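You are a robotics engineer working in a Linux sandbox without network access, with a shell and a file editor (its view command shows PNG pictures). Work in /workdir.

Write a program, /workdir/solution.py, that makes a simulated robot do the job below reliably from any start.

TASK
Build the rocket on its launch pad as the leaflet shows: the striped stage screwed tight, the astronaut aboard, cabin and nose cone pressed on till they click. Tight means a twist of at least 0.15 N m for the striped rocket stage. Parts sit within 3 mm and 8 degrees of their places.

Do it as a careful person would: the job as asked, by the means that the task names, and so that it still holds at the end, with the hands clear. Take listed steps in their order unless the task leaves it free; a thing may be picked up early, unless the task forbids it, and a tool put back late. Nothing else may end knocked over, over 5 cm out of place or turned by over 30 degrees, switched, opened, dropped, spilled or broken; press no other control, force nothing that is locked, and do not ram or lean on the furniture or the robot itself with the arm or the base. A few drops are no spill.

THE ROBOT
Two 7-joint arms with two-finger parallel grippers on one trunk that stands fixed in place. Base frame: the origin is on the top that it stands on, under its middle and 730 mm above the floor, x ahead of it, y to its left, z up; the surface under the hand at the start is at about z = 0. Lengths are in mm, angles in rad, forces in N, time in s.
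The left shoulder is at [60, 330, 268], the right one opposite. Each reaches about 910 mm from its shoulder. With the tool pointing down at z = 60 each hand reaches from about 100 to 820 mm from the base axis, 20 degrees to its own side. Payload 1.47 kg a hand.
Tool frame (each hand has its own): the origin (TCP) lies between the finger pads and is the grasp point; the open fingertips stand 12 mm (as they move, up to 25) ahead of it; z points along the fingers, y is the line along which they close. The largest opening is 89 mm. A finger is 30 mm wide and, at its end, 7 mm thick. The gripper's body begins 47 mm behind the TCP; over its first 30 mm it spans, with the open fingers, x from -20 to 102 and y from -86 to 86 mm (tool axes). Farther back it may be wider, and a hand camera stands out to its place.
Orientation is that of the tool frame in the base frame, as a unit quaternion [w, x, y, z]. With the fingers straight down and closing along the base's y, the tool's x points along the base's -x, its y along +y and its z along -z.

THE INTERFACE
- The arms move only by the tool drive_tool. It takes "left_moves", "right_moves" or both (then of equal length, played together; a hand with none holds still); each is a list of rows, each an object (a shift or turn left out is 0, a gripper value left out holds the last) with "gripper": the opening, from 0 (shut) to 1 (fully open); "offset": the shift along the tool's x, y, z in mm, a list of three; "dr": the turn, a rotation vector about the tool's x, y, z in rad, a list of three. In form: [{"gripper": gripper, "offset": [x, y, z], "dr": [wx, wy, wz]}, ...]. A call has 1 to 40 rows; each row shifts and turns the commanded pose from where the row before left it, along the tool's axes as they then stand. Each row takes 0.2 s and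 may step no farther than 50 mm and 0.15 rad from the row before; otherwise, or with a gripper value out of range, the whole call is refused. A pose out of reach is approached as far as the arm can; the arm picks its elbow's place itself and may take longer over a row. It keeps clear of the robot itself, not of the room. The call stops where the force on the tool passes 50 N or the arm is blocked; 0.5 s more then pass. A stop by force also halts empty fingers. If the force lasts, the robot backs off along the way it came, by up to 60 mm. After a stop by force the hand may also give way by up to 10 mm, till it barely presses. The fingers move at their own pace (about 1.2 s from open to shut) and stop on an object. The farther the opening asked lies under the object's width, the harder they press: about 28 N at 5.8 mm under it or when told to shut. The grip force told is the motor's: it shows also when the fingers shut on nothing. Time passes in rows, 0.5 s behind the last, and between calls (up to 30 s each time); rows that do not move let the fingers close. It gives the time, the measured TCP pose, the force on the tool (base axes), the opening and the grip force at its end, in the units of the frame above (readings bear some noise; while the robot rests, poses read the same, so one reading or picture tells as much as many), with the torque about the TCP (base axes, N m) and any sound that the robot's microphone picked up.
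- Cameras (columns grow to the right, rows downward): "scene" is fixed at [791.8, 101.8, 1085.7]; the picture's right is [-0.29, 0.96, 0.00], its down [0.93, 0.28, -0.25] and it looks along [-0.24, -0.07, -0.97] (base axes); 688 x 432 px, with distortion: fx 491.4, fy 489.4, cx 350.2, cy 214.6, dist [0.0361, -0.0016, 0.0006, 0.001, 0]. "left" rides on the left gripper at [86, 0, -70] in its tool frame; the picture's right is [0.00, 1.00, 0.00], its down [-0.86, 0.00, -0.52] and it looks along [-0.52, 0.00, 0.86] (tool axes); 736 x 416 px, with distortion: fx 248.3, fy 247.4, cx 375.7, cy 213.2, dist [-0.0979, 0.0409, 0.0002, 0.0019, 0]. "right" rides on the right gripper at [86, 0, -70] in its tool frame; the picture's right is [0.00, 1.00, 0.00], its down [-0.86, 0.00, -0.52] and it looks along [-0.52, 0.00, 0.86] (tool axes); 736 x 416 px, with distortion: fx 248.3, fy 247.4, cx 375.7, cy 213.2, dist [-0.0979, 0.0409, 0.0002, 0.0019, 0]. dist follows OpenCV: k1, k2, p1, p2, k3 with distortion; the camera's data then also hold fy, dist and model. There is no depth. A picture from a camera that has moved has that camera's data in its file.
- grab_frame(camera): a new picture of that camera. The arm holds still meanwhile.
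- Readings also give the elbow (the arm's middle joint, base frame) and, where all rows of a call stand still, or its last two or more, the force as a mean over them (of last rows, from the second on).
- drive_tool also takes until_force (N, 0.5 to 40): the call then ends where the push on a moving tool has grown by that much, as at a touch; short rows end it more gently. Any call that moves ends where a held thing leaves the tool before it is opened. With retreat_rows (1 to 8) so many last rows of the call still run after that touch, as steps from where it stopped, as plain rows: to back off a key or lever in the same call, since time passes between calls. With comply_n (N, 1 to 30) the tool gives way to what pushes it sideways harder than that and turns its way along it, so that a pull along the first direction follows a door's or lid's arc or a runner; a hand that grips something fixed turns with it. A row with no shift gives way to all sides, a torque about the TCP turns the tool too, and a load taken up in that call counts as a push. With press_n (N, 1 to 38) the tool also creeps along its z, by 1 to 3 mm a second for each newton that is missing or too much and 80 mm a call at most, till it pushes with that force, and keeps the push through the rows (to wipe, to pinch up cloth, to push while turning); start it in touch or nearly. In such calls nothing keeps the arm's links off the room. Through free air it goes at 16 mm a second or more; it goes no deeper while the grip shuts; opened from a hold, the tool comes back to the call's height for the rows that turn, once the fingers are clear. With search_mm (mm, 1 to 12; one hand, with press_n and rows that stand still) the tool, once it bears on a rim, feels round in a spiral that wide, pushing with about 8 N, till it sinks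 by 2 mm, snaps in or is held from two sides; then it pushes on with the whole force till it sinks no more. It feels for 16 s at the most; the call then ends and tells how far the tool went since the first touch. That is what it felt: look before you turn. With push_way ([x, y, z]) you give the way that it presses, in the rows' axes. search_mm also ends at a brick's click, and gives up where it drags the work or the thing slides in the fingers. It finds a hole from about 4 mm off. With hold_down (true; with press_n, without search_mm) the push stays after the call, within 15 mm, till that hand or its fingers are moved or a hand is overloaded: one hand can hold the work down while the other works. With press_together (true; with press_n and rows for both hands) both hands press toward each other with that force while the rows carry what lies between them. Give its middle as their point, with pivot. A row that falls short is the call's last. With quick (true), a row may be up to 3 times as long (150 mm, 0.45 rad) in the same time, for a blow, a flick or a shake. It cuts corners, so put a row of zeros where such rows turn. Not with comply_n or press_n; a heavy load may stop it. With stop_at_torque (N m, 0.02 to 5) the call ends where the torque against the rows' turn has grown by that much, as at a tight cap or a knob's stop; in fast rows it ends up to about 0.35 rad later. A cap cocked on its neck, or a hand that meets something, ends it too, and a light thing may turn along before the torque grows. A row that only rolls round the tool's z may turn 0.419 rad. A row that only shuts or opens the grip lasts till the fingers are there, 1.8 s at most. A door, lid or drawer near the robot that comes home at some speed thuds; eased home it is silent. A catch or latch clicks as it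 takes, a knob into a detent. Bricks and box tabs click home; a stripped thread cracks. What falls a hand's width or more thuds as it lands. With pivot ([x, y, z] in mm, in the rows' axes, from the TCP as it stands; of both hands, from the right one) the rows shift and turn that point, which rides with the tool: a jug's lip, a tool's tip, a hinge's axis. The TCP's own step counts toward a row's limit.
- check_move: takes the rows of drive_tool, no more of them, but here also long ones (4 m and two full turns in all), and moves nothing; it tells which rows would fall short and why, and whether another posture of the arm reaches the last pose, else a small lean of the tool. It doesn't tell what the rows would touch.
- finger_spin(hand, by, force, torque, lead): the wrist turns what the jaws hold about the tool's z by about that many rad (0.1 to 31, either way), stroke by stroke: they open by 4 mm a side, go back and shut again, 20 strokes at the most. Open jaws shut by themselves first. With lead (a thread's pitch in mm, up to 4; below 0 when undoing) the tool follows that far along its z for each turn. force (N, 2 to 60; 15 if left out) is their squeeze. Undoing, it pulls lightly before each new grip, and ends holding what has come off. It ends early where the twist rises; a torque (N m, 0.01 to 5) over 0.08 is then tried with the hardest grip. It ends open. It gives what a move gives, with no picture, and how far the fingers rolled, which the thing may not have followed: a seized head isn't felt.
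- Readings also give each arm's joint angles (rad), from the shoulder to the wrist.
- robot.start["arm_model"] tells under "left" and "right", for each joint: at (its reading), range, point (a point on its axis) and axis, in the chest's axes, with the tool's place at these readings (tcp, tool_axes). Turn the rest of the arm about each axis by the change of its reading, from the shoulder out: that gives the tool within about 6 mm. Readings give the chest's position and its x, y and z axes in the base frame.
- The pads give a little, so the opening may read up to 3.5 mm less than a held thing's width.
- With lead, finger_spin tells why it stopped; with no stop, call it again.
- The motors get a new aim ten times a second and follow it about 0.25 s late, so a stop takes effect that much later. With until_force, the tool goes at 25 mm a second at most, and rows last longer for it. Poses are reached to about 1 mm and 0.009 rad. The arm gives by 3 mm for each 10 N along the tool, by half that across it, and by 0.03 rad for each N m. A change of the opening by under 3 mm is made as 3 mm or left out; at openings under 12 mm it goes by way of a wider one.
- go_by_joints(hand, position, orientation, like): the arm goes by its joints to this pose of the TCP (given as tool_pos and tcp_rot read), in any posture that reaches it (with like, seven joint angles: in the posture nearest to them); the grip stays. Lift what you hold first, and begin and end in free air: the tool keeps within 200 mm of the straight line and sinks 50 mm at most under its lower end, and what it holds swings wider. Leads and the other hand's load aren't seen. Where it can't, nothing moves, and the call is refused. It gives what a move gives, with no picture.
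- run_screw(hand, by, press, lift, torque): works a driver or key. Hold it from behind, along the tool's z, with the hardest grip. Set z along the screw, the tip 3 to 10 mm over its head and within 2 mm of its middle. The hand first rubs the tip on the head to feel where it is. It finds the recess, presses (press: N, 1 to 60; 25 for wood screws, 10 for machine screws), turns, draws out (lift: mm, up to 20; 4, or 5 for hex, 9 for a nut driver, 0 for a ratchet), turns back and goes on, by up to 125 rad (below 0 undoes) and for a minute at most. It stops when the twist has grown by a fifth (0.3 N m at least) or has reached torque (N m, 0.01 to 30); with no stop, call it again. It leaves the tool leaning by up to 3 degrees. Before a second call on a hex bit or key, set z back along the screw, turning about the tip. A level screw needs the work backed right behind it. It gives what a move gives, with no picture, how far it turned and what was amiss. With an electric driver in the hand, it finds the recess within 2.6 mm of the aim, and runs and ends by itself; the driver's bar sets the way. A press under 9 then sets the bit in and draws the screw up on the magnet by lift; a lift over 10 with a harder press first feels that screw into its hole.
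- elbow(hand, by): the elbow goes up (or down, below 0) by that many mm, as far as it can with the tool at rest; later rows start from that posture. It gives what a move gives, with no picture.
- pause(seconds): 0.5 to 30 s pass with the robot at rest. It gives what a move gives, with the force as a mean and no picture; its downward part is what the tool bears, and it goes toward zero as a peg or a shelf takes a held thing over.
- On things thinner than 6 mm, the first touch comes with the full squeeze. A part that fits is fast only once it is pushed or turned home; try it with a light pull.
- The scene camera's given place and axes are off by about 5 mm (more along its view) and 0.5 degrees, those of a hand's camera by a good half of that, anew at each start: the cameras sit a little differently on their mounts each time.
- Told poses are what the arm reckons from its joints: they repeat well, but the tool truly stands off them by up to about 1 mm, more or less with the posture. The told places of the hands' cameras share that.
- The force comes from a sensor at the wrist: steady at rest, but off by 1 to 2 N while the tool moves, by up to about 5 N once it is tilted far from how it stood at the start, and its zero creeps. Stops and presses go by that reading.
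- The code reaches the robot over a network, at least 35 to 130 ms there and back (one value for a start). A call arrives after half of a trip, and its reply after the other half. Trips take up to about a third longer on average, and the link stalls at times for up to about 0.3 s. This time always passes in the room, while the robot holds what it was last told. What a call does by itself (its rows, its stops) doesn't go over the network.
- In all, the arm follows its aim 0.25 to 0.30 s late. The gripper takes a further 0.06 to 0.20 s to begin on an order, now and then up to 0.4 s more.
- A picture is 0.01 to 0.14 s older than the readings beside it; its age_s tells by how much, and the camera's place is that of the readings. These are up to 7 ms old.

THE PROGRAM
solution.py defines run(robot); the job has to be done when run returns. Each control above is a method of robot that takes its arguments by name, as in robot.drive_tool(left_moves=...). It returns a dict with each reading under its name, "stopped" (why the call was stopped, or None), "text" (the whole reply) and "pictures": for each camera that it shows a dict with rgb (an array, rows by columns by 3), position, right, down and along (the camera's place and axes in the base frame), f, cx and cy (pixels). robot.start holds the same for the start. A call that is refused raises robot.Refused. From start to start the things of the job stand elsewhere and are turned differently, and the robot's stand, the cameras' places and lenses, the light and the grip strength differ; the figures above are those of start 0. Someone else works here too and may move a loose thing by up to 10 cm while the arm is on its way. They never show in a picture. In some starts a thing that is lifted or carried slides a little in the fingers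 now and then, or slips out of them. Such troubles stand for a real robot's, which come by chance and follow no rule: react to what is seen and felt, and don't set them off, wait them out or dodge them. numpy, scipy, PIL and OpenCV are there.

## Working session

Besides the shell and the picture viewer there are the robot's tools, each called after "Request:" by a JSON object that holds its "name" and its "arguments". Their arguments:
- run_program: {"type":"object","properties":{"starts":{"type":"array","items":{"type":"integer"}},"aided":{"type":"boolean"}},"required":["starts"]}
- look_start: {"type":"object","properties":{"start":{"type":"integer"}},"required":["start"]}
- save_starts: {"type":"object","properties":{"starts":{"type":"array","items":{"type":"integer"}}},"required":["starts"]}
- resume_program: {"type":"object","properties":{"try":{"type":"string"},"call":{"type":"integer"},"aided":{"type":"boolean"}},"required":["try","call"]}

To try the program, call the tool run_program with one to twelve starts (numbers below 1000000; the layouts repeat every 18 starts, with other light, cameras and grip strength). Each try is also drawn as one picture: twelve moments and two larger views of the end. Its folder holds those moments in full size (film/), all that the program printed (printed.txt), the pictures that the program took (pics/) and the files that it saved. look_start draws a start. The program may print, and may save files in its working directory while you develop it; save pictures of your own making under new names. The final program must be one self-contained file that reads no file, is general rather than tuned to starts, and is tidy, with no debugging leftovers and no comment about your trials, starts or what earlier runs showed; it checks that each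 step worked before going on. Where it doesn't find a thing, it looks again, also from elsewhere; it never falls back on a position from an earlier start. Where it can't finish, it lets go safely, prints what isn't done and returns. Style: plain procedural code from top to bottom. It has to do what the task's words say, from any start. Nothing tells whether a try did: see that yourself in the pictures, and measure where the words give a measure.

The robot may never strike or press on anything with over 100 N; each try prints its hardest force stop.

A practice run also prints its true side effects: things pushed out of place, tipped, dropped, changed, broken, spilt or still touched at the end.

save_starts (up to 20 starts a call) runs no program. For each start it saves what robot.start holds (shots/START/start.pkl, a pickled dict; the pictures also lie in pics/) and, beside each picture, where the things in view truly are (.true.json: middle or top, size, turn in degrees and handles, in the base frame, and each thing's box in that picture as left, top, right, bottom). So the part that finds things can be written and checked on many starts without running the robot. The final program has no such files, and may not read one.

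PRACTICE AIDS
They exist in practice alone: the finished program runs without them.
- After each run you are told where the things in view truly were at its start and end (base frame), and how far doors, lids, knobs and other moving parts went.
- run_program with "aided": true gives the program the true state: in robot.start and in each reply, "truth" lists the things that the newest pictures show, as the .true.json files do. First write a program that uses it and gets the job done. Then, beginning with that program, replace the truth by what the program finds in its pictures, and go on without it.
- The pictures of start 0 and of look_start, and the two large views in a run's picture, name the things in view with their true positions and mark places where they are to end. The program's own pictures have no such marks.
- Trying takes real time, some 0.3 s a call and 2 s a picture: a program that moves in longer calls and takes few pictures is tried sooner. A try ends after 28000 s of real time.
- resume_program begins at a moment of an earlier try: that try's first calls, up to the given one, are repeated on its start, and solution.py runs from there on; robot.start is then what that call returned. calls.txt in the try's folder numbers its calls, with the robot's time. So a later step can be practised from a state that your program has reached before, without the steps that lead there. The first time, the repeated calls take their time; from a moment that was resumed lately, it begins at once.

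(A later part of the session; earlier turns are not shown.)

```bash
cd /workdir; cat src/g_find.py src/h_locate.py
```

```text
# ------------------------------------------------------------------------------------- finding

# The ranges of each paint's warmth (red over blue), tint (green over both) and lightness, as
# logarithms of their ratios to the table's, and of the share of print around it.
PAINTS = {
    "red": dict(warmth=(0.4, 9), tint=(-9, -0.12)),
    "orange": dict(warmth=(0.55, 9), tint=(-0.14, 0.2)),
    "wood": dict(warmth=(0.25, 0.7), tint=(0.0, 0.2)),
    "yellow": dict(warmth=(0.015, 0.9), lightness=(-0.1, 9)),
    "blue": dict(warmth=(-9, -0.4)),
    "bluish": dict(warmth=(-9, -0.21)),
    "glass": dict(warmth=(-9, -0.21)),
    "slate": dict(warmth=(-0.28, -0.115), lightness=(-9, 0.1)),
    "grey": dict(warmth=(-0.14, -0.035), lightness=(-0.1, 0.35)),
    "steel": dict(warmth=(-0.2, -0.035)),
    "white": dict(warmth=(-0.2, 0.1), lightness=(0.17, 9)),
    "black": dict(lightness=(-9, -0.6)),
    "paper": dict(warmth=(-0.07, 0.12), print=(0.5, 9)),
}

# For each kind of thing: the leans of its axis in which it can rest, the turn about that axis that
# leaves it as it was (0 for any), and the paint that it is first noticed by.
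LOOKS = {
    "leaflet": ((0,), 2 * np.pi, "paper"),
    "fin board": ((0,), 2 * np.pi, "slate"),
    "hull board": ((0,), np.pi, "slate"),
    "pad": ((0,), np.pi / 2, "grey"),
    "nozzle": ((0, 1.97, np.pi), 0, "black"),
    "tail": ((0, 1.57, np.pi), np.pi / 2, "white"),
    "fin": ((0, 1.57, -1.57), 2 * np.pi, "red"),
    "ring": ((0, 1.57), 0, "blue"),
    "stage": ((0, 1.57, np.pi), 0, "white"),
    "cabin": ((0, 1.57, np.pi), 0, "blue"),
    "astronaut": ((0, 1.57), 0, "orange"),
    "nose": ((0, 1.85), 0, "red"),
}
FURNITURE = ("leaflet", "fin board", "hull board", "pad")

# Steps (shift and turn) that shake a doubtful fit out of a wrong match: they tip a part about its foot, or shift it.
SHAKES = [size * np.r_[15 * level(angle), level(angle + np.pi / 2)]
          for size in (0.35, 0.2) for angle in np.arange(6) * np.pi / 3 + size * 3]
SHAKES += [np.r_[corner, 0, 0, 0] for corner in itertools.product((2.5, -2.5), repeat=3)]


def cover(view, mask, points):
    """Blacks out in a mask what the hull of some points covers."""
    points = points[carry(inverse(camera_pose(view)), points)[:, 2] > 12]
    if len(points) > 2:
        cv2.fillConvexPoly(mask, cv2.convexHull(np.clip(project(view, points), -3000, 3000).astype(np.int32)), 0)


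def mask_robot(view):
    """Notes which pixels show no arm at all, and which at least not the arm of the other hand."""
    directions = unit([d for d in itertools.product((-1, 0, 1), repeat=3) if any(d)])
    mask = np.ones(view["rgb"].shape[:2], np.float32)
    if view["camera"] in HANDS:
        mask[-40:, 130:-110] = 0
    for hand in sorted(HANDS, key=lambda hand: hand == view["camera"]):
        view["unobstructed"] = mask.copy() if hand == view["camera"] else mask
        (centres,), radii = arm_balls(hand, joint_angles(hand)[None], finger_gap(hand))
        for centre, radius in zip(centres, radii):
            if np.linalg.norm(centre - view["told"][:3, 3]) > radius + 25:
                cover(view, mask, centre + (radius + 2) * directions)
    view["free"] = mask


def gauge_table(views):
    """Notes the table's colour as each camera shows it."""
    grid = np.array(list(itertools.product(range(200, 660, 12), range(-600, 600, 12), [0.0])))
    for camera in {view["camera"] for view in views}:
        colours = []
        for view in (view for view in views if view["camera"] == camera):
            pixels = project(view, grid)
            free = in_picture(view, pixels) & (sample(view["free"], pixels)[:, 0] == 1)
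            colours.append(np.log(sample(view["rgb"], pixels)[free, 0] + 4))
        colours = np.vstack(colours)
        warmth = colours[:, 0] - colours[:, 2]
        usual = max(warmth[::20], key=lambda value: (np.abs(warmth - value) < 0.02).sum())
        STATE["table"][camera] = np.median(colours[np.abs(warmth - usual) < 0.03], 0)


def in_range(values, low, high, blur):
    return (np.tanh((values - low) / (blur + 0.15 * abs(low))) - np.tanh((values - high) / (blur + 0.15 * abs(high)))) / 2


def paint_map(view, paint):
    """How well each pixel fits a paint, from 0 to 1."""
    if "colours" not in view:
        logs = (np.log(view["rgb"] + 4) - STATE["table"][view["camera"]]).astype(np.float32)
        warmth, bright = logs[..., 0] - logs[..., 2], logs.max(2)
        slate = in_range(warmth, *PAINTS["slate"]["warmth"], 0.012)
        ground = (slate + in_range(warmth, -0.035, 0.035, 0.012)) * view["free"] * (bright > -0.9) + 1e-4
        total, weight = (cv2.blur(cv2.blur(image.astype(np.float32), (91, 91)), (91, 91))
                         for image in (ground * (bright + 0.25 * slate), ground))
        ink = (cv2.morphologyEx(bright, cv2.MORPH_BLACKHAT, np.ones((5, 5))) > 0.08) & (bright > -0.7)
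        view["colours"] = dict(warmth=warmth, tint=logs[..., 1] - logs[..., ::2].mean(2),
                               print=cv2.blur(cv2.morphologyEx(ink.astype(np.float32), cv2.MORPH_CLOSE, np.ones((37, 37))), (7, 7)),
                               lightness=bright - total / weight + np.clip(view["rgb"].min(2) - 215, 0, 30) / 200)
    if paint not in view:
        view[paint] = np.prod([in_range(view["colours"][key], *limits, 0.04 if key == "lightness" else 0.012)
                               for key, limits in PAINTS[paint].items()], 0).astype(np.float32)
    return view[paint]


def unexplained(view, names):
    """A mask of the pixels that neither the robot nor a known thing takes, save for the named ones and the flat ones."""
    mask = view["free"].copy()
    for name, thing in STATE["things"].items():
        if name not in names and name not in FURNITURE[1:]:
            for piece in thing["shape"]["pieces"]:
                cover(view, mask, carry(thing["pose"], piece["corners"]))
    mask[[0, -1]] = mask[:, [0, -1]] = 0
    return mask


def view_weight(view, points):
    return (view["focal"][0] / np.maximum(np.linalg.norm(points - view["told"][:3, 3], axis=-1), 200)) ** 2


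def sureness(paint, upward):
    """How surely a paint shows as such on a side that faces so far up: white is shaded, glass gleams."""
    return np.clip(upward, 0.3, 1) if paint == "white" else 0.15 if paint == "glass" else 1


def paint_scores(shape, poses, views, maps):
    """How much of the right paint the shape would cover in each pose, less the wrong paint."""
    some = slice(240)
    points = shape["spots"][some] @ poses[:, :3, :3].transpose(0, 2, 1) + poses[:, None, :3, 3]
    normals = shape["normals"][some] @ poses[:, :3, :3].transpose(0, 2, 1)
    total = np.zeros(len(poses))
    for view, images in zip(views, maps):
        pixels = project(view, points)
        areas = np.maximum((normals * unit(view["told"][:3, 3] - points)).sum(2), 0) * view_weight(view, poses[:1, :3, 3])
        for paint, image in images.items():
            own = shape["paints"][some] == paint
            if own.any():
                total += (np.maximum(sample(image, pixels[:, own]), -sureness(paint, normals[:, own, 2])) * areas[:, own]).sum(1)
    return total


def paint_height(kind):
    """The mean height of a kind of thing's main paint."""
    return SHAPES[kind]["spots"][SHAPES[kind]["paints"] == LOOKS[kind][2], 2].mean()


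def likely_places(kind, views, maps, middle, within):
    """The places where a patch of the shape's main paint and size is seen."""
    shape, paint = SHAPES[kind], LOOKS[kind][2]
    pitch = shape["radius"] / 8
    steps = np.arange(-within - 3 * shape["radius"], within + 3 * shape["radius"], pitch)
    grid = np.stack(np.meshgrid(middle[0] + steps, middle[1] + steps, 6 + 0.8 * paint_height(kind)), -1)[:, :, 0]
    heat, weight = 0, 0.1
    for view, images in zip(views, maps):
        values, share = sample(images[paint], project(view, grid)), view_weight(view, grid)
        heat, weight = heat + share * np.maximum(values, 0), weight + share * np.abs(values)
    heat = cv2.GaussianBlur(heat / weight, (0, 0), 2.5)
    lines = np.ones((1, 29)), np.ones((29, 1)), np.eye(21), np.eye(21)[::-1]
    heat -= np.max([cv2.morphologyEx(heat, cv2.MORPH_OPEN, line.astype(np.uint8)) for line in lines], 0)
    peaks = (heat == cv2.dilate(heat, np.ones((9, 9)))) & (heat > 0.03) & (np.linalg.norm((grid - middle)[..., :2], axis=2) < within)
    return grid[peaks][np.argsort(-heat[peaks])[:6]]


def nudged(shape, poses, steps, highest):
    """The poses moved by steps (shift and turn), with the shape's lowest point between the table and a height."""
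    result = poses.copy()
    result[:, :3, :3] = Rotation.from_rotvec(steps[:, 3:]).as_matrix() @ poses[:, :3, :3]
    result[:, :3, 3] += steps[:, :3] + (poses - result)[:, :3, :3] @ shape["middle"]
    lowest = (result[:, 2, :3] @ shape["corners"].T).min(1) + result[:, 2, 3]
    result[:, 2, 3] += np.clip(lowest, 0, highest) - lowest
    return result


def rough_poses(kind, place, views, maps):
    """Nudges every resting pose of a thing at a place toward more of the right paint. Gives scores
    and poses, the best first."""
    shape, (leans, period, _), loose = SHAPES[kind], LOOKS[kind], kind not in FURNITURE
    poses = np.array([shift(*place) @ spin(angle) @ spin(lean, X) @ shift(*-shape["middle"]) for lean in leans
                      for angle in np.arange(0, 2 * np.pi if abs(np.sin(lean)) > 0.1 else max(period, 0.1), np.pi / 6)])
    above = place * [1, 1, 0] + [[0, 0, 33]]
    by_rack = "fin board" in STATE["things"] and depth(SHAPES["fin board"], carry(inverse(pose_of("fin board")), above))[0] > -15
    highest = loose * (34 if by_rack else 12)
    poses = nudged(shape, poses, np.zeros((len(poses), 6)), highest / 2)
    ways = np.diag([0.2 * shape["radius"], 0.2 * shape["radius"], 4, 0.13, 0.13, 0.2])[[0, 1, 5, 2, 3, 4][:6 if loose else 3]]
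    for scale, count in ((1, 36), (1, 12), (0.7, 8), (0.5, 6), (0.35, 6), (0.25, 5), (0.15, 5), (0.08, 5)):
        steps = np.vstack([np.zeros(6), scale * ways, -scale * ways])
        neighbours = nudged(shape, np.repeat(poses, len(steps), 0), np.tile(steps, (len(poses), 1)), highest)
        scores = paint_scores(shape, neighbours, views, maps)
        here, ahead, back = np.split(scores.reshape(len(poses), -1), [1, 1 + len(ways)], 1)
        shares = np.clip((ahead - back) / np.maximum(4 * here - 2 * (ahead + back), 1e-3), -1, 1)
        poses, scores = nudged(shape, poses, scale * shares @ ways, highest), scores.reshape(len(poses), -1).max(1)
        axes, kept = poses[:, :3, 2] + poses[:, :3, 0] * (period > 2), []
        for k in np.argsort(-scores):
            if all(angle_between(axes[k], axes[other]) > 0.25 for other in kept):
                kept.append(k)
        poses, scores = poses[kept[:count]], scores[kept[:count]]
    return list(zip(scores, poses))


def edge_support(shape, pose, views, others, riders=()):
    """For each visible point of a shape's outline, how well an edge in the views bears it out."""
    matches = [match_edges(view, *seen_outline(view, shape, pose, others, riders), 2) for view in views]
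    return np.concatenate([clearness * np.exp(-(distance / 1.2) ** 2) for _, distance, clearness in matches])


def paint_support(shape, pose, views, others):
    """The share of a shape's visible paint that the views bear out."""
    paints, areas = [], []
    for view in views:
        eye, points = camera_pose(view)[:3, 3], carry(pose, shape["spots"])
        facing, pixels = (shape["normals"] @ pose[:3, :3].T * unit(eye - points)).sum(1), project(view, points)
        seen = (facing > 0.2) & in_picture(view, pixels)
        seen[seen] = ~hidden(points[seen], eye, view["blockers"] + [(shape, pose, 0.6), *others])
        for paint in set(shape["paints"][seen]):
            own = seen & (shape["paints"] == paint)
            paints += list(sample(paint_map(view, paint), pixels[own])[:, 0])
            areas += list(facing[own] * sureness(paint, shape["normals"][own] @ pose[2, :3]) * view_weight(view, points[own]))
    return np.dot(paints, areas) / (np.sum(areas) + 1)


def judge(shape, pose, views, others=()):
    """The evidence for a shape in a pose: all that its edges gather, and the share of its edges and
    paint that the pictures bear out."""
    edges, painted = edge_support(shape, pose, views, others), paint_support(shape, pose, views, others)
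    return (edges - 0.2).sum() * painted, edges.sum() / (len(edges) + 10) * painted


def sharpen(kind, pose, views, others):
    """Fits a kind of thing to the edges, from a rough pose. Gives the evidence, the share borne out and the pose."""
    shape = SHAPES[kind]
    slack = (20, 20, 0.3, 0.002, 0.002, 0.3) if kind in FURNITURE else (10, 10, 10, 0.3, 0.3, 0.5)
    close = max(view_weight(view, pose[:3, 3]) for view in views) > 1
    pose = fit(shape, pose, views, (12, 8, 5, 3, 2)[0 if kind in FURNITURE else 2 - close:], slack, others=others)
    if LOOKS[kind][1] == np.pi / 2:
        pose = max((pose @ spin(angle) for angle in np.arange(9) * np.pi / 18), key=lambda pose: judge(shape, pose, views, others)[0])
        pose = fit(shape, pose, views, (3, 2), slack, others=others)
    return (*judge(shape, pose, views, others), pose)


def evidence_of(entry):
    return entry[0]


def shake(kind, entry, views, others):
    """A fit, or a better one nearby if it is in doubt."""
    for step in SHAKES[:len(SHAKES) * (kind not in FURNITURE)]:
        if 0.06 < entry[1] < 0.45:
            pose = moved(entry[2], step, carry(entry[2], SHAPES[kind]["middle"]))
            entry = max(entry, sharpen(kind, pose, views, others), key=evidence_of)
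    return entry


def settle(kind, poses, views, others):
    """The best fit from some rough poses, which is also tried upside down and level."""
    entry = shake(kind, max((sharpen(kind, pose, views, others) for pose in poses), key=evidence_of), views, others)
    if np.pi in LOOKS[kind][0]:
        flips = [entry[2] @ shift(z=2 * pivot) @ spin(np.pi, X) for pivot in (SHAPES[kind]["middle"][2], paint_height(kind))]
        flipped = max((sharpen(kind, pose, views, others) for pose in flips), key=evidence_of)
        if flipped[0] > entry[0]:
            entry = shake(kind, flipped, views, others)
    axis = entry[2][:3, 2]
    if 0.7 < abs(axis[2]) < 0.99:
        step = np.r_[0, 0, 0, turn_vector(swing(axis, Z * np.sign(axis[2])))]
        levelled = moved(entry[2], step, carry(entry[2], paint_height(kind) * Z))
        entry = max(entry, sharpen(kind, levelled, views, others), key=evidence_of)
    return entry


def sightings(name, views, masks, middle, within, others):
    """The best pose of a thing at each place where it may be, with the share of it that is borne out."""
    kind = kind_of(name)
    shape = SHAPES[kind]
    maps = [{paint: (2 * paint_map(view, paint) - 1) * mask for paint in set(shape["paints"])} for view, mask in zip(views, masks)]
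    rough = [rough_poses(kind, place, views, maps) for place in likely_places(kind, views, maps, middle, within)]
    rough.sort(key=lambda poses: -poses[0][0])
    groups = [[pose for score, pose in poses if score > max(0.6 * poses[0][0], 0.15 * rough[0][0][0], 0)] for poses in rough[:4]]
    if name in STATE["things"] and np.linalg.norm(middle_of(name) - middle) < within:
        groups.append([pose_of(name), fit(shape, pose_of(name), views, (12, 8, 5), (10, 10, 0.1, 0.002, 0.002, 0.02), others=others)])
    result = []
    for poses in filter(None, groups):
        place, spots = carry(poses[0], shape["middle"]), carry(poses[0], shape["spots"])
        nearby = [(other, pose, least) for other, pose, least in others
                  if np.linalg.norm(carry(pose, other["middle"]) - place) < other["radius"] + shape["radius"] + 100]
        best = sorted(views, key=lambda view: -view_weight(view, place) * sample(view["free"], project(view, spots)).mean()
                      * in_picture(view, project(view, place)))
        result.append(settle(kind, poses, best[:5 if kind in FURNITURE else 3], nearby))
    return result


def search(names, views, middle, within):
    """Looks for things within a distance of a place. Gives for those found how much is borne out, and the pose."""
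    masks, others = [unexplained(view, names) for view in views], solids(names)
    places, found = [], {}
    for row, name in enumerate(names):
        shape = SHAPES[kind_of(name)]
        for _, share, pose in sorted(sightings(name, views, masks, middle, within, others), key=evidence_of, reverse=True):
            place = carry(pose, shape["middle"])
            column = next((k for k, other in enumerate(places) if np.linalg.norm(other - place) < 0.7 * shape["radius"]), len(places))
            places += [place] * (column == len(places))
            doubted = any(name == other and np.linalg.norm(place - spot) < 20 for other, spot in STATE["not there"])
            found.setdefault((row, column), (share * (0.5 if doubted and within > 150 else 1), pose))
    gains = [[np.log1p(found.get((row, column), (0,))[0] / 0.05) for column in range(len(places))] for row in range(len(names))]
    pairs = zip(*linear_sum_assignment(gains, maximize=True))
    return {names[row]: found[row, column] for row, column in pairs if (row, column) in found}


# ------------------------------------------------------------------------------------ locating

TABLE_MIDDLE = np.array([420.0, 0.0, 0.0])
LOOK_ALIKES = (("nozzle",), ("stage", "tail"), ("cabin", "ring"), ("nose",), ("astronaut",))

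# Rounds of places that each hand looks at, on its own side of the table: x, y and the camera's heading.
LOOKOUTS = (((540, 20, 2.6), (330, 230, -1.57), (520, 340, 3.14)),
            ((680, 160, 3.14), (470, 520, -2.4), (200, 150, -0.6), (470, 200, 1.9)))
WIDE = ((0.9, 330, 0.2), (-1.3, 330, 0.2))
ALL_ROUND = ((-1.7, 260, 0.1), (-0.9, 200, 0.35), (0, 215, -0.15), (0.9, 260, 0.4), (1.7, 215, 0.0))


def overview(lookouts):
    """Views of the whole table."""
    views = []
    for hand, side in zip(HANDS, (1, -1)):
        park(other_hand(hand))
        for x, y, yaw in lookouts:
            if visit(hand, [looking_at((x, side * y, 0), distance, side * yaw, 0.33) for distance in (450, 480)]) is not None:
                views.append(snap(hand))
    park("right")
    return views + [snap("scene")]


def find(names, views, middle, within, least=0.1):
    """Notes the places of the named things that the views show clearly enough. Gives their names."""
    found = {name: pose for name, (share, pose) in search(names, views, middle, within).items() if share > least}
    for name, pose in found.items():
        note(name, pose)
    return list(found)


def survey():
    """Finds the leaflet, the boards, the pad and the parts, and how the cameras sit on their mounts."""
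    note("stand", np.eye(4))
    for hand in HANDS:
        drive(hand, shift(z=max(0, 350 - STATE["aim"][hand][2, 3])) @ STATE["aim"][hand])
    views = []
    for lookouts in LOOKOUTS:
        views += overview(lookouts)
        sight_fingers(views)
        gauge_table(views)
        found = [name for names in (FURNITURE[:1], FURNITURE[1:3], FURNITURE[3:]) for name in find(names, views, TABLE_MIDDLE, 680)]
        if len(found) == len(FURNITURE):
            break
    if "pad" not in STATE["things"]:
        raise Trouble("the launch pad is not to be seen")
    boards = [name for name in FURNITURE[1:3] if name in STATE["things"]]
    for board in boards:
        hand = nearest_hands(middle_of(board))[0]
        views += look_round(hand, middle_of(board), [(0, 380, 0.25)])
        park(hand)
    calibrate(boards + ["pad"], views, (8, 5, 3, 2, 1.5))
    if "leaflet" in STATE["things"]:
        align_leaflet(views)
    if "fin board" in boards:
        for k, name in enumerate(FINS):
            note(name, pose_of("fin board") @ shift(-84.6, 50 * k - 65, 13))
    for names in LOOK_ALIKES:
        find(names, views, TABLE_MIDDLE, 680)
    study_pad()


def align_leaflet(views):
    """Slides and turns the leaflet onto its edges: the arms pass close by it."""
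    for changes in ([shift(0, y) @ spin(angle) for y in range(-30, 31, 2) for angle in np.arange(-0.12, 0.125, 0.01)],
                    [shift(x) for x in range(-80, 81, 2)]):
        note("leaflet", scan(SHAPES["leaflet"], pose_of("leaflet"), views, np.array(changes)))
    refit("leaflet", views, (3, 2), (5, 5, 0.3, 0.002, 0.002, 0.05))


def study_pad():
    """Measures the pad, and with it the cameras, from close by and all round."""
    for _ in range(3):
        middle, views = middle_of("pad"), []
        for hand in HANDS:
            park(other_hand(hand))
            views += look_round(hand, middle - 12 * Z, ALL_ROUND)
        found = views and find(["pad"], views, middle, 140)
        if found and min(judge(SHAPES["pad"], pose_of("pad"), [view])[1] for view in views) > 0.05:
            calibrate(["pad"], views, (5, 3, 2, 2, 1.5, 1.5))
            return
        find(["pad"], overview(LOOKOUTS[0]), TABLE_MIDDLE, 680)
    raise Trouble("the launch pad could not be measured")


def refit(name, views, reaches, slack):
    """Moves a thing onto its edges in the views, without spinning a round one. Gives the share of it that they bear out."""
    thing, others = STATE["things"][name], solids([name], middle_of(name), 150)
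    before, pose = thing["pose"], fit(thing["shape"], thing["pose"], views, reaches, slack, others=others)
    if not LOOKS[thing["kind"]][1]:
        pose[:3, :3] = swing(before[:3, 2], pose[:3, 2]) @ before[:3, :3]
    note(name, pose)
    return judge(thing["shape"], thing["pose"], views, others)[1]


def measure(name, views):
    """Fits a loose part closely; one that stands or, as a fin, lies nearly level does so quite. Gives the share borne out."""
    share = refit(name, views, (3, 2, 1.5), (20, 20, 20, 0.5, 0.5, 0.5))
    pose = pose_of(name)
    axis, limit = (pose[:3, 1] * np.sign(pose[2, 1] + 1e-9), 0.15) if name in FINS else (pose[:3, 2], 0.05)
    if angle_between(axis, Z) < limit:
        note(name, moved(pose, np.r_[0, 0, 0, turn_vector(swing(axis, Z))], middle_of(name)))
        share = refit(name, views, (2, 1.5), (5, 5, 5, 0.001, 0.001, 0.3))
    return share


def look_about(name, place):
    """Looks for a part round the place where it was, and first for its neighbours, which it may have knocked."""
    hand = nearest_hands(place)[0]
    park(other_hand(hand))
    views = look_round(hand, place, WIDE) + [snap("scene")]
    for other in itertools.chain(*LOOK_ALIKES):
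        if other in STATE["things"] and other not in (name, *STATE["rocket"]) and np.linalg.norm(middle_of(other) - place) < 240:
            find([other], views, middle_of(other), 100, 0.35)
    find([name], views, place, 260)


def look_on_rocket(name):
    """Looks whether a part that fell has come down on its guide."""
    kind, hand, seats = kind_of(name), nearest_hands(middle_of("pad"))[0], seats_of(name)[:4 if name in FINS else 1]
    park(other_hand(hand))
    views = look_closely(hand, pose_of("pad")[:3, 3] + (seats[0][2, 3] + 20) * Z)
    if views and track_rocket(views):
        poses = [shift(z=height) @ seat for seat in seats_of(name)[:len(seats)] for height in range(0, SEATS[kind][2], 8)]
        _, share, pose = settle(kind, poses, views, solids())
        print('   on rocket', share, pose[:3, 3])  # DEV
        if share > 0.25:
            note(name, pose)


def locate(name, attempt):
    """Finds a loose part, looking ever wider till close views bear it out. Gives the hand that looked and its views."""
    group = next((group for group in LOOK_ALIKES if name in group), (name,))
    kin = [other for other in group if other not in STATE["rocket"]]
    for hand in HANDS:
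        set_gap(hand, FULL_GAP)
    last = middle_of(name) * [1, 1, 0] if name in STATE["things"] else None
    if last is not None and STATE["things"][name].pop("fallen", False):
        del STATE["things"][name]
        if np.linalg.norm(last - pose_of("pad")[:3, 3]) < 70 and SEATS[kind_of(name)][0] in ("pad", *STATE["rocket"]):
            look_on_rocket(name)
    for lookouts in (None, WIDE, *LOOKOUTS):
        if lookouts is WIDE and last is not None:
            look_about(name, last)
        elif lookouts in LOOKOUTS:
            find(kin, overview(lookouts), TABLE_MIDDLE, 680)
        for _ in range(2):
            if name not in STATE["things"]:
                break
            middle = middle_of(name)
            for hand in nearest_hands(middle)[::-1 if attempt % 3 == 2 else 1]:
                park(other_hand(hand))
                views = look_closely(hand, middle)
                if len(views) == 2:
                    break
            found = search(kin, views, middle, 130) if views else {}
            for other, (share, pose) in found.items():
                if share > (0.2 if other == name else 0.45):
                    note(other, pose)
            if found.get(name, (0,))[0] <= 0.2:
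                STATE["not there"].append((name, middle))
                del STATE["things"][name]
            elif np.linalg.norm(middle_of(name) - middle) < 30:
                measure(name, views)
                return hand, views
    raise Trouble(f"the {name} is not to be found")


def move_rocket(pose):
    change = pose @ inverse(pose_of("pad"))
    for name in ["pad", *STATE["rocket"]]:
        note(name, change @ pose_of(name))


def track_rocket(views, within=15, but=None):
    """Follows the pad with all that is on it, but for one part, within a distance of where it was.
    Tells whether the views bear it out."""
    shape, names = SHAPES["pad"], ["pad", *(name for name in STATE["rocket"] if name != but)]
    rest = dict(others=solids(names, middle_of("pad"), 150),
                riders=[(STATE["things"][name]["shape"], inverse(pose_of("pad")) @ pose_of(name)) for name in names[1:]])
    steps = np.arange(-within, within + 0.1, 1.5 if within < 50 else 3)
    shifts = np.array([shift(x, y) for x, y in itertools.product(steps, steps)])
    spins = np.array([spin(angle) for angle in np.arange(-1, 1, 0.02) * (np.pi if within > 50 else 0.3)])
    pose, results = pose_of("pad"), []
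    for changes, credit in ((None, 0.02), (shifts, 0.012), (spins, 0)):
        if changes is not None:
            pose = scan(shape, pose if changes is spins else pose_of("pad"), views, changes, **rest)
        pose = fit(shape, pose, views, (3, 2, 1.5), (3, 3, 0.3, 0.001, 0.001, 0.01), **rest)
        edges = edge_support(shape, pose, views, **rest)
        results.append((edges.sum() / (len(edges) + 10) + credit, pose))
    share, pose = max(results, key=lambda result: result[0])
    print('   track', np.array([r[0] for r in results]), (pose - pose_of("pad"))[:3, 3], 'yaw', round(np.degrees(heading((inverse(pose_of("pad")) @ pose)[:3, 0])), 1))  # DEV
    if share > 0.28:
        move_rocket(pose)
    return share > 0.28


def find_rocket():
    """Looks for a pad that is no longer where it was, with a free hand."""
    hand = next(hand for hand in nearest_hands(middle_of("pad")) if not STATE["held"][hand])
    park(other_hand(hand))
    for stations in (WIDE, ALL_ROUND):
        if track_rocket(look_round(hand, middle_of("pad"), stations), 150):
            track_rocket(look_round(hand, middle_of("pad"), ((1.1, 280, 0.1), (-1.1, 280, 0.1))))
            park(hand)
            return
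    raise Trouble("the launch pad is not to be seen")
```

```bash
cd /workdir; cat src/b_shapes.py src/c_parts.py src/f_look.py
```

```text
# -------------------------------------------------------------------------------------- shapes

def section(polygons):
    """A table of the depth (below 0: distance) of points in a plane figure."""
    corners = np.vstack(polygons)
    pitch = max(0.25, np.ptp(corners, axis=0).max() / 300)
    low, high = corners.min(0) - 24 * pitch, corners.max(0) + 24 * pitch
    grid = np.stack(np.meshgrid(*[np.arange(a, b, pitch) for a, b in zip(low, high)], indexing="ij"), -1)
    distance, inside = np.full(grid.shape[:2], np.inf), np.zeros(grid.shape[:2], bool)
    for polygon in polygons:
        for a, b in zip(polygon, np.roll(polygon, -1, 0)):
            side, offset = b - a, grid - a
            share = np.clip(offset @ side / (side @ side + 1e-12), 0, 1)
            distance = np.minimum(distance, np.linalg.norm(offset - share[..., None] * side, axis=-1))
            spanned = (a[1] > grid[..., 1]) != (b[1] > grid[..., 1])
            inside ^= spanned & ((offset[..., 0] * side[1] < offset[..., 1] * side[0]) == (side[1] > 0))
    return dict(low=low, pitch=pitch, table=np.where(inside, distance, -distance).astype(np.float32))


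def section_depth(figure, u, v):
    i, j = (u - figure["low"][0]) / figure["pitch"], (v - figure["low"][1]) / figure["pitch"]
    rows, columns = figure["table"].shape
    ci, cj = np.clip(i, 0, rows - 1), np.clip(j, 0, columns - 1)
    inner, beyond = figure["table"][(ci + 0.5).astype(int), (cj + 0.5).astype(int)], np.hypot(i - ci, j - cj) * figure["pitch"]
    return np.where(beyond > 0, -np.hypot(inner, beyond), inner)


def spread(a, b, spacing):
    """Evenly spaced points between a and b."""
    count = max(1, round(np.linalg.norm(b - a) / spacing))
    return a + (np.arange(count)[:, None] + 0.5) / count * (b - a)


def circle(radius, height, spacing):
    count = max(12, round(2 * np.pi * radius / spacing))
    out = np.array([level(a) for a in (np.arange(count) + 0.5) * 2 * np.pi / count])
    return radius * out + height * Z, out


def lathe(corners, spacing=2.5, clear=False):
    """A turned piece. Its outline runs from the bottom up and outside first, as (radius, height,
    colour of the side that begins there); sides without a colour are not looked for."""
    outline = np.array([corner[:2] for corner in corners], float)
    paints = [corner[2] for corner in corners]
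    sides = np.roll(outline, -1, 0) - outline
    normals = unit(sides[:, ::-1] * [1, -1])
    piece = dict(edges=[], walls=[], skin=[], clear=clear, cut=False, frame=None)
    for k, (radius, height) in enumerate(outline):
        sharp = normals[k] @ normals[k - 1] < 0.68 or paints[k] != paints[k - 1]
        if radius > 0 and sharp and (paints[k] or paints[k - 1]):
            points, out = circle(radius, height, spacing)
            piece["edges"].append(np.hstack([points, np.cross(Z, out)]))
        if paints[k]:
            if normals[k, 0] > 0.3:
                piece["walls"] += [[*at, *normals[k]] for at in spread(outline[k], outline[k] + sides[k], spacing)]
            for r, z in spread(outline[k], outline[k] + sides[k], 2.4 * spacing):
                points, out = circle(r, z, 2.8 * spacing)
                piece["skin"] += [(p, normals[k, 0] * o + normals[k, 1] * Z, paints[k]) for p, o in zip(points, out)]
    mirrored = np.vstack([outline, outline[::-1] * [-1, 1]])
    solid = outline[0, 0] == 0 and outline[-1, 0] == 0
    piece["figure"] = section([np.delete(mirrored, [len(outline), -1], 0) if solid else outline])
    piece["corners"] = np.vstack([circle(r, z, max(r, 1) / 4)[0] for r, z in outline])
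    return piece


def prism(polygons, low, high, paint, pose=np.eye(4), spacing=2.5, cut=False):
    """A piece of even thickness: counter-clockwise polygons in x and y, from z = low to high."""
    polygons = [np.array(polygon, float) for polygon in polygons]
    piece = dict(edges=[], walls=[], skin=[], clear=False, cut=cut, frame=inverse(pose), span=(low, high),
                 figure=section(polygons))
    lines, skin = [], []
    for polygon in polygons:
        for a, b in zip(polygon, np.roll(polygon, -1, 0)):
            lines += [(np.r_[a, low], np.r_[b, low]), (np.r_[a, high], np.r_[b, high]), (np.r_[a, low], np.r_[a, high])]
            for at in spread(a, b, 2.4 * spacing):
                skin += [(p, np.cross(unit(np.r_[b - a, 0]), Z)) for p in spread(np.r_[at, low], np.r_[at, high], 2.4 * spacing)]
    corners = np.vstack(polygons)
    bounds = zip(corners.min(0)[:, None], corners.max(0)[:, None])
    for at in itertools.product(*[spread(a, b, 2.4 * spacing)[:, 0] for a, b in bounds]):
        if section_depth(piece["figure"], *np.array(at)) > 1:
            skin += [(np.r_[at, low], -Z), (np.r_[at, high], Z)]
    if paint:
        for a, b in lines:
            points = carry(pose, spread(a, b, spacing))
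            piece["edges"].append(np.hstack([points, np.tile(pose[:3, :3] @ unit(b - a), (len(points), 1))]))
        piece["skin"] = [] if cut else [(carry(pose, p), pose[:3, :3] @ n, paint) for p, n in skin]
    piece["corners"] = carry(pose, np.array([a for line in lines for a in line]))
    return piece


def rectangle(x0, x1, y0, y1):
    return [(x0, y0), (x1, y0), (x1, y1), (x0, y1)]


def piece_depth(piece, points):
    if piece["frame"] is None:
        return section_depth(piece["figure"], np.hypot(points[..., 0], points[..., 1]), points[..., 2])
    local = carry(piece["frame"], points)
    across = section_depth(piece["figure"], local[..., 0], local[..., 1])
    along = np.minimum(local[..., 2] - piece["span"][0], piece["span"][1] - local[..., 2])
    return np.where((across < 0) & (along < 0), -np.hypot(across, along), np.minimum(across, along))


def depth(shape, points, opaque=False):
    """How deep points lie in a shape (below 0: how far outside it)."""
    result = np.full(points.shape[:-1], -np.inf)
    for piece in shape["pieces"]:
        if not (opaque and piece["clear"]):
            inner = piece_depth(piece, points)
            result = np.minimum(result, -inner) if piece["cut"] else np.maximum(result, inner)
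    return result


def assemble(*pieces):
    """A shape from pieces, with the edges and the coloured points that lie on its outside."""
    shape = dict(pieces=pieces)
    edges = [np.zeros((0, 6))]
    for piece in pieces:
        for points in piece["edges"]:
            keep = np.ones(len(points), bool)
            for other in pieces:
                if other is not piece and not piece["cut"]:
                    scale, limit = ([0.99, 0.99, 1], -0.3) if other["cut"] else (1, 0.3)
                    keep &= piece_depth(other, points[:, :3] * scale) < limit
            edges.append(points[keep])
    skin = [spot for piece in pieces for spot in piece["skin"]]
    spots, normals = (np.array([spot[k] for spot in skin]).reshape(-1, 3) for k in (0, 1))
    outside = np.flatnonzero((depth(shape, spots + 0.8 * normals) < 0) & (depth(shape, spots - 0.6 * normals) > 0))
    outside = np.random.default_rng(0).permutation(outside)
    corners = np.vstack([piece["corners"] for piece in pieces if not piece["cut"]])
    middle = (corners.min(0) + corners.max(0)) / 2
    shape.update(edges=np.vstack(edges), walls=np.array([w for piece in pieces for w in piece["walls"]]).reshape(-1, 4),
                 spots=spots[outside], normals=normals[outside], paints=np.array([spot[2] for spot in skin])[outside],
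                 corners=corners, middle=middle, radius=np.linalg.norm(corners - middle, axis=1).max())
    return shape


def outline(shape, eye):
    """Points and directions of a shape's edges, and of its round walls as seen from an eye."""
    r, z, out, up = shape["walls"].T
    cosine = (r - up * (eye[2] - z) / out) / (np.hypot(*eye[:2]) + 1e-9)
    seen = np.abs(cosine) < 0.98
    parts = [shape["edges"]]
    for sign in (1, -1):
        angle = heading(eye) + sign * np.arccos(cosine[seen])
        c, s = np.cos(angle), np.sin(angle)
        parts.append(np.c_[r[seen] * c, r[seen] * s, z[seen], -up[seen] * c, -up[seen] * s, out[seen]])
    both = np.vstack(parts)
    return both[:, :3], both[:, 3:]


def hidden(points, eye, solids):
    """Which points are hidden from the eye by the solids, given as (shape, pose, least depth)."""
    covered = np.zeros(len(points), bool)
    for shape, pose, least in solids:
        back = inverse(pose)
        local, source = carry(back, points), carry(back, eye)
        rays = unit(source - local)
        closest = ((shape["middle"] - local) * rays).sum(1)
        half = np.sqrt(np.maximum((shape["radius"] + 2) ** 2 - ((shape["middle"] - local) ** 2).sum(1) + closest ** 2, 0))
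        near, far = np.maximum(closest - half, 0.8), np.minimum(closest + half, np.linalg.norm(source - local, axis=1))
        hit = np.flatnonzero((far > near) & ~covered)
        if len(hit):
            along = near[hit, None] + (far - near)[hit, None] * np.linspace(0, 1, 36) ** 1.3
            samples = (local[hit, None] + along[..., None] * rays[hit, None]).astype(np.float32)
            covered[hit] = depth(shape, samples, opaque=True).max(1) > least
    return covered


# --------------------------------------------------------------------------- the kit and the hand

UPRIGHT = frame(axes=np.array([X, Z, -Y]).T)
SIDEWAYS = frame(axes=np.array([Y, Z, X]).T)
T_SLOT = np.array([(13.2, -4.9), (17.9, -4.9), (17.9, -2.3), (23.9, -2.3), (23.9, 2.3), (17.9, 2.3), (17.9, 4.9), (13.2, 4.9)])
BOARD = prism([rectangle(-120, 120, -140, 140)], 0, 12, "slate", spacing=7)

SHAPES = {
    "pad": assemble(
        lathe([(0, 0, None), (68, 0, None), (68, 10.5, None), (67.2, 11, "grey"), (59.95, 12.1, "yellow"), (57.25, 12.1, "grey"),
               (31.2, 12.1, "steel"), (0, 12.1, None)], 4),
        prism([rectangle(-6, 6, -6, 6)], 12, 84.4, "steel"),
        lathe([(0, 84, None), (4, 84, None), (4, 91, "steel"), (4, 101.8, "steel"), (3, 104.4, "steel"), (0, 104.4, None)], 1.5)),
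    "nozzle": assemble(lathe([(8.7, 0, "black"), (20.7, 0, "black"), (20.7, 8, "black"), (14, 24, "black"), (8.7, 24, None)], 2)),
    "tail": assemble(
        lathe([(0, 0, "white"), (24.1, 0, "white"), (24.1, 44, "white"), (0, 44, None)]),
        prism([T_SLOT @ turn(k * np.pi / 2 * Z)[:2, :2] for k in range(4)], 4.7, 44.01, "white", cut=True),
        prism([rectangle(-6.15, 6.15, -6.15, 6.15)], -0.01, 44.01, "white", cut=True)),
    "fin": assemble(
        prism([[(4.1, 22.8), (12, 20.6), (34, 0), (45, 0), (45, 32.3), (22, 55.6), (11.2, 60.2), (4.1, 60.2)]],
              -2.05, 2.05, "red", UPRIGHT, 2),
        prism([rectangle(0, 4.1, 22.8, 60.2)], -4.68, 4.68, "red", UPRIGHT, 2)),
    "ring": assemble(lathe([(8.8, 0, "blue"), (26, 0, "blue"), (26, 9.9, "blue"), (8.8, 9.9, None)])),
    "stage": assemble(
        lathe([(4.5, 0, "white"), (24, 0, "white"), (24, 30, "red"), (24, 37.9, "white"), (24, 50, "white"), (17, 50, "white"),
               (17, 55.5, "white"), (15.5, 57, "white"), (0, 57, None), (0, 16, None), (4.5, 16, None)])),
    "cabin": assemble(
        lathe([(0, 7, None), (17.3, 7, None), (17.3, 0, "blue"), (24, 0, "blue"), (24, 11.8, "bluish"), (11.9, 11.8, "bluish"),
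               (11.9, 16.7, "blue"), (9.7, 16.7, "blue"), (9.7, 11.8, "blue"), (0, 11.8, None)]),
        lathe([(21, 11.8, None), (24, 11.8, "glass"), (24, 40, "glass"), (21, 40, None)], clear=True)),
    "astronaut": assemble(
        lathe([(0, 0, "orange"), (8.9, 0, "orange"), (8.9, 4.6, "orange"), (7.75, 8.6, "orange"), (8.75, 23.5, "orange"),
               (5.7, 29.9, "white"), (7.0, 32.4, "white"), (7.9, 34.9, "black"), (7.9, 39.5, "white"), (7.6, 42, "white"),
               (4.3, 46, "white"), (0, 46, None)], 1.5)),
    "nose": assemble(
        lathe([(24.4, 0, "red"), (27.45, 0, "red"), (27.6, 10, "red"), (26.1, 20, "red"), (23.25, 30, "red"), (19.25, 40, "red"),
               (14.5, 50, "red"), (8.5, 60, "red"), (1.1, 69.4, "red"), (0, 69.4, None), (0, 30, None), (12.2, 30, None),
               (12.2, 7, "red"), (24.4, 7, None)])),
    "hull board": assemble(BOARD),
    "fin board": assemble(BOARD, prism([rectangle(-95, -25, -90, 110)], 12, 34, "wood", spacing=6)),
    "leaflet": assemble(prism([[(-92, 0), (96, 0), (10, 180)]], -205, 205, None, SIDEWAYS),
                        prism([[(-94, 0), (52, 259), (50, 260), (-96, 1)]], -210, 210, "paper", SIDEWAYS, 12)),
    "stand": assemble(lathe([(0, 0, None), (52, 0, None), (52, 70, None), (25, 100, None), (25, 900, None), (0, 900, None)]),
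                      *[prism([circle(66, 0, 25)[0][:, :2] + (60, y)], 0, 150, None) for y in (-330, 330)]),
}
FINS = ("fin 1", "fin 2", "fin 3", "fin 4")

CAMERA_MOUNT = frame((86, 0, -70), np.array([[0, 1, 0], [-0.8559, 0, -0.5172], [-0.5172, 0, 0.8559]]).T)
FINGER = assemble(prism([[(0, 0), (0, -42), (6, -60), (40, -85), (52, -68), (22, -42), (10, -38), (10, -17), (7.5, -15), (7.5, 0)]],
                        -15, 15, None, SIDEWAYS))
FULL_GAP = 89.0

# The outline of an open finger as the hand's camera sees it: lines in the tool frame, with the way out of the finger.
FINGER_LINES = np.array([((-14.9, 44.4, -22), (-14.9, 44.4, 6), -2 * X), ((-10, 44.4, 9.7), (10, 44.4, 9.7), 2 * Z),
                         ((14, 47.2, 10.2), (14, 50, 10.2), Z), ((14, 52.3, -3), (14, 52.3, 9), Y),
                         ((14, 53.4, -26), (14, 53.4, -11), Y)])
FINGER_POINTS, FINGER_TANGENTS, FINGER_OUTWARD = np.array(
    [(point, unit(b - a), out) for side in (1, -1) for a, b, out in FINGER_LINES * [1, side, 1] for point in spread(a, b, 1.5)]
).transpose(1, 0, 2)

STATE = {"mount error": {camera: np.eye(4) for camera in HANDS + ("scene",)}, "things": {}, "aim": {},
         "held": dict.fromkeys(HANDS), "tare": dict.fromkeys(HANDS, np.zeros(6)), "clicks": 0, "table": {},
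         "not there": [], "not reached": [], "grasps tried": [], "rocket": []}


def kind_of(name):
    return "fin" if name in FINS else name


def finger_reach(gap):
    """How far the fingertips stand ahead of the TCP at an opening."""
    return float(np.sqrt(55 ** 2 - (gap / 2 - 9) ** 2) - 29.8)


def finger_poses(gap):
    return [spin(angle) @ shift(0, gap / 2, finger_reach(gap)) for angle in (0, np.pi)]


def hand_balls(gap):
    """Balls (x, y, z, radius) in the tool frame that cover the hand."""
    finger = [(x, 3.5, z, 3.5) for x in (-11.5, -4, 4, 11.5) for z in (-3.5, -10)]
    finger += [(x, 6.5, z, 7) for x in (-9, 0, 9) for z in (-18, -27, -36)] + [(0, 14, -50, 17), (0, 27, -64, 17), (0, 37, -74, 19)]
    balls = [(x, side * (y + gap / 2), z + finger_reach(gap), r) for x, y, z, r in finger for side in (1, -1)]
    balls += [(x, y, -58, 13) for x in (-12, 12) for y in (-42, -21, 0, 21, 42)] + [(0, y, -82, 31) for y in (-27, 0, 27)]
    balls += [(0, y, z, 41) for y in (-18, 18) for z in (-112, -145)] + [(0, 0, -180, 48)]
    balls += [(92, 0, -81, 25), (68, 0, -98, 14), (50, 0, -110, 14)] + [(-42, y, z, 18.5) for y in (-5, 5) for z in (-99, -110)]
    return np.array(balls, float)


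# ------------------------------------------------------------------------------------- looking

def pose_of(name):
    return STATE["things"][name]["pose"]


def middle_of(name):
    return carry(pose_of(name), STATE["things"][name]["shape"]["middle"])


def note(name, pose):
    thing = STATE["things"].setdefault(name, dict(kind=kind_of(name), shape=SHAPES[kind_of(name)]))
    thing["pose"] = frame(pose[:3, 3], turn(turn_vector(pose[:3, :3])))


def solids(but=(), near=None, within=400):
    """The things that may hide something, as hidden() takes them."""
    return [(thing["shape"], thing["pose"], 0.5) for name, thing in STATE["things"].items()
            if name not in but and (near is None or np.linalg.norm(middle_of(name) - near) < within + thing["shape"]["radius"])]


def sight_fingers(views):
    """Finds roughly how the hands' cameras sit on their mounts, from where the open fingers show dark."""
    steps = np.arange(-9, 9.1, 0.6)
    shifts = np.array(list(itertools.product(steps, steps, 1.3 * steps[::3])))
    for hand in HANDS:
        own = [view for view in views if view["camera"] == hand]
        STATE["mount error"][hand] = np.eye(4)
        if own:
            image, tool = np.mean([view["rgb"].mean(2) for view in own], 0), own[0]["tool"]
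            points = carry(tool, FINGER_POINTS) - (shifts @ own[0]["told"][:3, :3].T)[:, None]
            outside, inside = (sample(image, project(own[0], points + way * FINGER_OUTWARD @ tool[:3, :3].T)) for way in (0.7, -0.7))
            STATE["mount error"][hand] = shift(*shifts[(outside - inside).sum(1).argmax()])


def calibrate(names, views, reaches):
    """Finds how the cameras sit on their mounts, from the open fingers and from flat-standing things
    in their views, along with the places of those things."""
    cameras = sorted({view["camera"] for view in views})
    slack = np.concatenate([[20, 20, 0.7, 0.002, 0.002, 0.5]] * len(names) + [[4, 4, 4, 0.008, 0.008, 0.008]] * len(cameras)
                           + [[0.3] * 3] * len(views))
    gone = np.zeros(len(slack))
    for reach in reaches:
        rows, values = [np.diag(1 / slack)], [-gone / slack]
        for (k, view), (n, name) in itertools.product(enumerate(views), enumerate(names)):
            eye, origin = camera_pose(view), pose_of(name)[:3, 3]
            mount, own = 6 * (len(names) + cameras.index(view["camera"])), 6 * (len(names) + len(cameras)) + 3 * k
            points, tangents = seen_outline(view, SHAPES[name], pose_of(name), solids([name], origin, 250))
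            block, value = edge_rows(view, points + gone[own:own + 3], tangents, reach, origin)
            along, about = block[:, :3], block[:, 3:] + np.cross(origin - eye[:3, 3], block[:, :3])
            row = np.zeros((len(block), len(slack)))
            row[:, 6 * n:6 * n + 6], row[:, own:own + 3] = block, along
            row[:, mount:mount + 6] = -np.hstack([along @ eye[:3, :3], about @ eye[:3, :3]])
            rows.append(row)
            values.append(value)
        for view in (view for view in views if view["camera"] in HANDS):
            eye, mount = camera_pose(view), 6 * (len(names) + cameras.index(view["camera"]))
            points, tangents = carry(view["tool"], FINGER_POINTS), FINGER_TANGENTS @ view["tool"][:3, :3].T
            block, value = edge_rows(view, points, tangents, min(reach, 3), eye[:3, 3])
            row = np.zeros((len(block), len(slack)))
            row[:, mount:mount + 6] = -block @ np.kron(np.eye(2), eye[:3, :3])
            rows.append(row)
            values.append(value)
        step = np.linalg.lstsq(np.vstack(rows), np.concatenate(values), rcond=None)[0]
        gone += step
        steps = step[:6 * (len(names) + len(cameras))].reshape(-1, 6)
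        for name, own in zip(names, steps):
            STATE["things"][name]["pose"] = moved(pose_of(name), own, pose_of(name)[:3, 3])
        for camera, own in zip(cameras, steps[len(names):]):
            STATE["mount error"][camera] = STATE["mount error"][camera] @ frame(own[:3], turn(own[3:]))


def visit(hand, choices, least=15, prices=0):
    """Goes to the easiest of some tool poses. Gives its index, or None if none can be reached."""
    targets, costs = postures(hand, choices, load=load_of(hand), least=least)
    costs += prices + 0.15 * np.abs(targets - joint_angles(hand)).max(1)
    for k in np.argsort(costs)[:5]:
        if np.isfinite(costs[k]) and travel(hand, choices[k], targets[k]):
            return k
    return None


def park(hand):
    """Takes a hand out of the other's way."""
    side = 1 if hand == "left" else -1
    if side * STATE["aim"][hand][1, 3] < 400 or STATE["aim"][hand][2, 3] < 280:
        visit(hand, [pointing_down((x, side * y, z), np.pi + side * 0.3) for x in (340, 400) for y in (430, 480) for z in (320, 380)])


def nearest_hands(point):
    return sorted(HANDS, key=lambda hand: np.linalg.norm(shoulder_of(hand) - point))


def look_round(hand, point, stations):
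    """Views of a point from stations, each given as its turn from the hand's own side, distance and pitch."""
    facing, views = heading(shoulder_of(hand) - point), []
    for turned, distance, pitch in stations:
        if visit(hand, [looking_at(point, distance + more, facing + turned * factor, pitch + lean)
                        for more in (0, 45) for factor in (0.75, 1.25) for lean in (-0.15, 0.15)]) is not None:
            views.append(snap(hand))
    return views


def look_closely(hand, point):
    """Two close views of a point, from the usual sides or else from wherever the hand can see it."""
    views = look_round(hand, point, ((1.1, 175, 0.1), (-1.1, 175, 0.1)))
    stations = np.array(list(itertools.product((180, 230, 290), np.arange(12) * np.pi / 6, (-0.2, 0.1, 0.4, 0.65))))
    choices = np.array([looking_at(point, *station) for station in stations])
    eyes = (choices @ CAMERA_MOUNT)[:, :3, 3]
    for _ in range(2 - len(views)):
        fair = [k for k, eye in enumerate(eyes) if all(angle_between(eye - point, view["told"][:3, 3] - point) > 0.4 for view in views)
                and not hidden(point[None], eye, solids(set(STATE["things"]) - {"leaflet", "stand"}))[0]]
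        if visit(hand, choices[fair], 10, stations[fair, 0] / 25) is not None:
            views.append(snap(hand))
    return views
```

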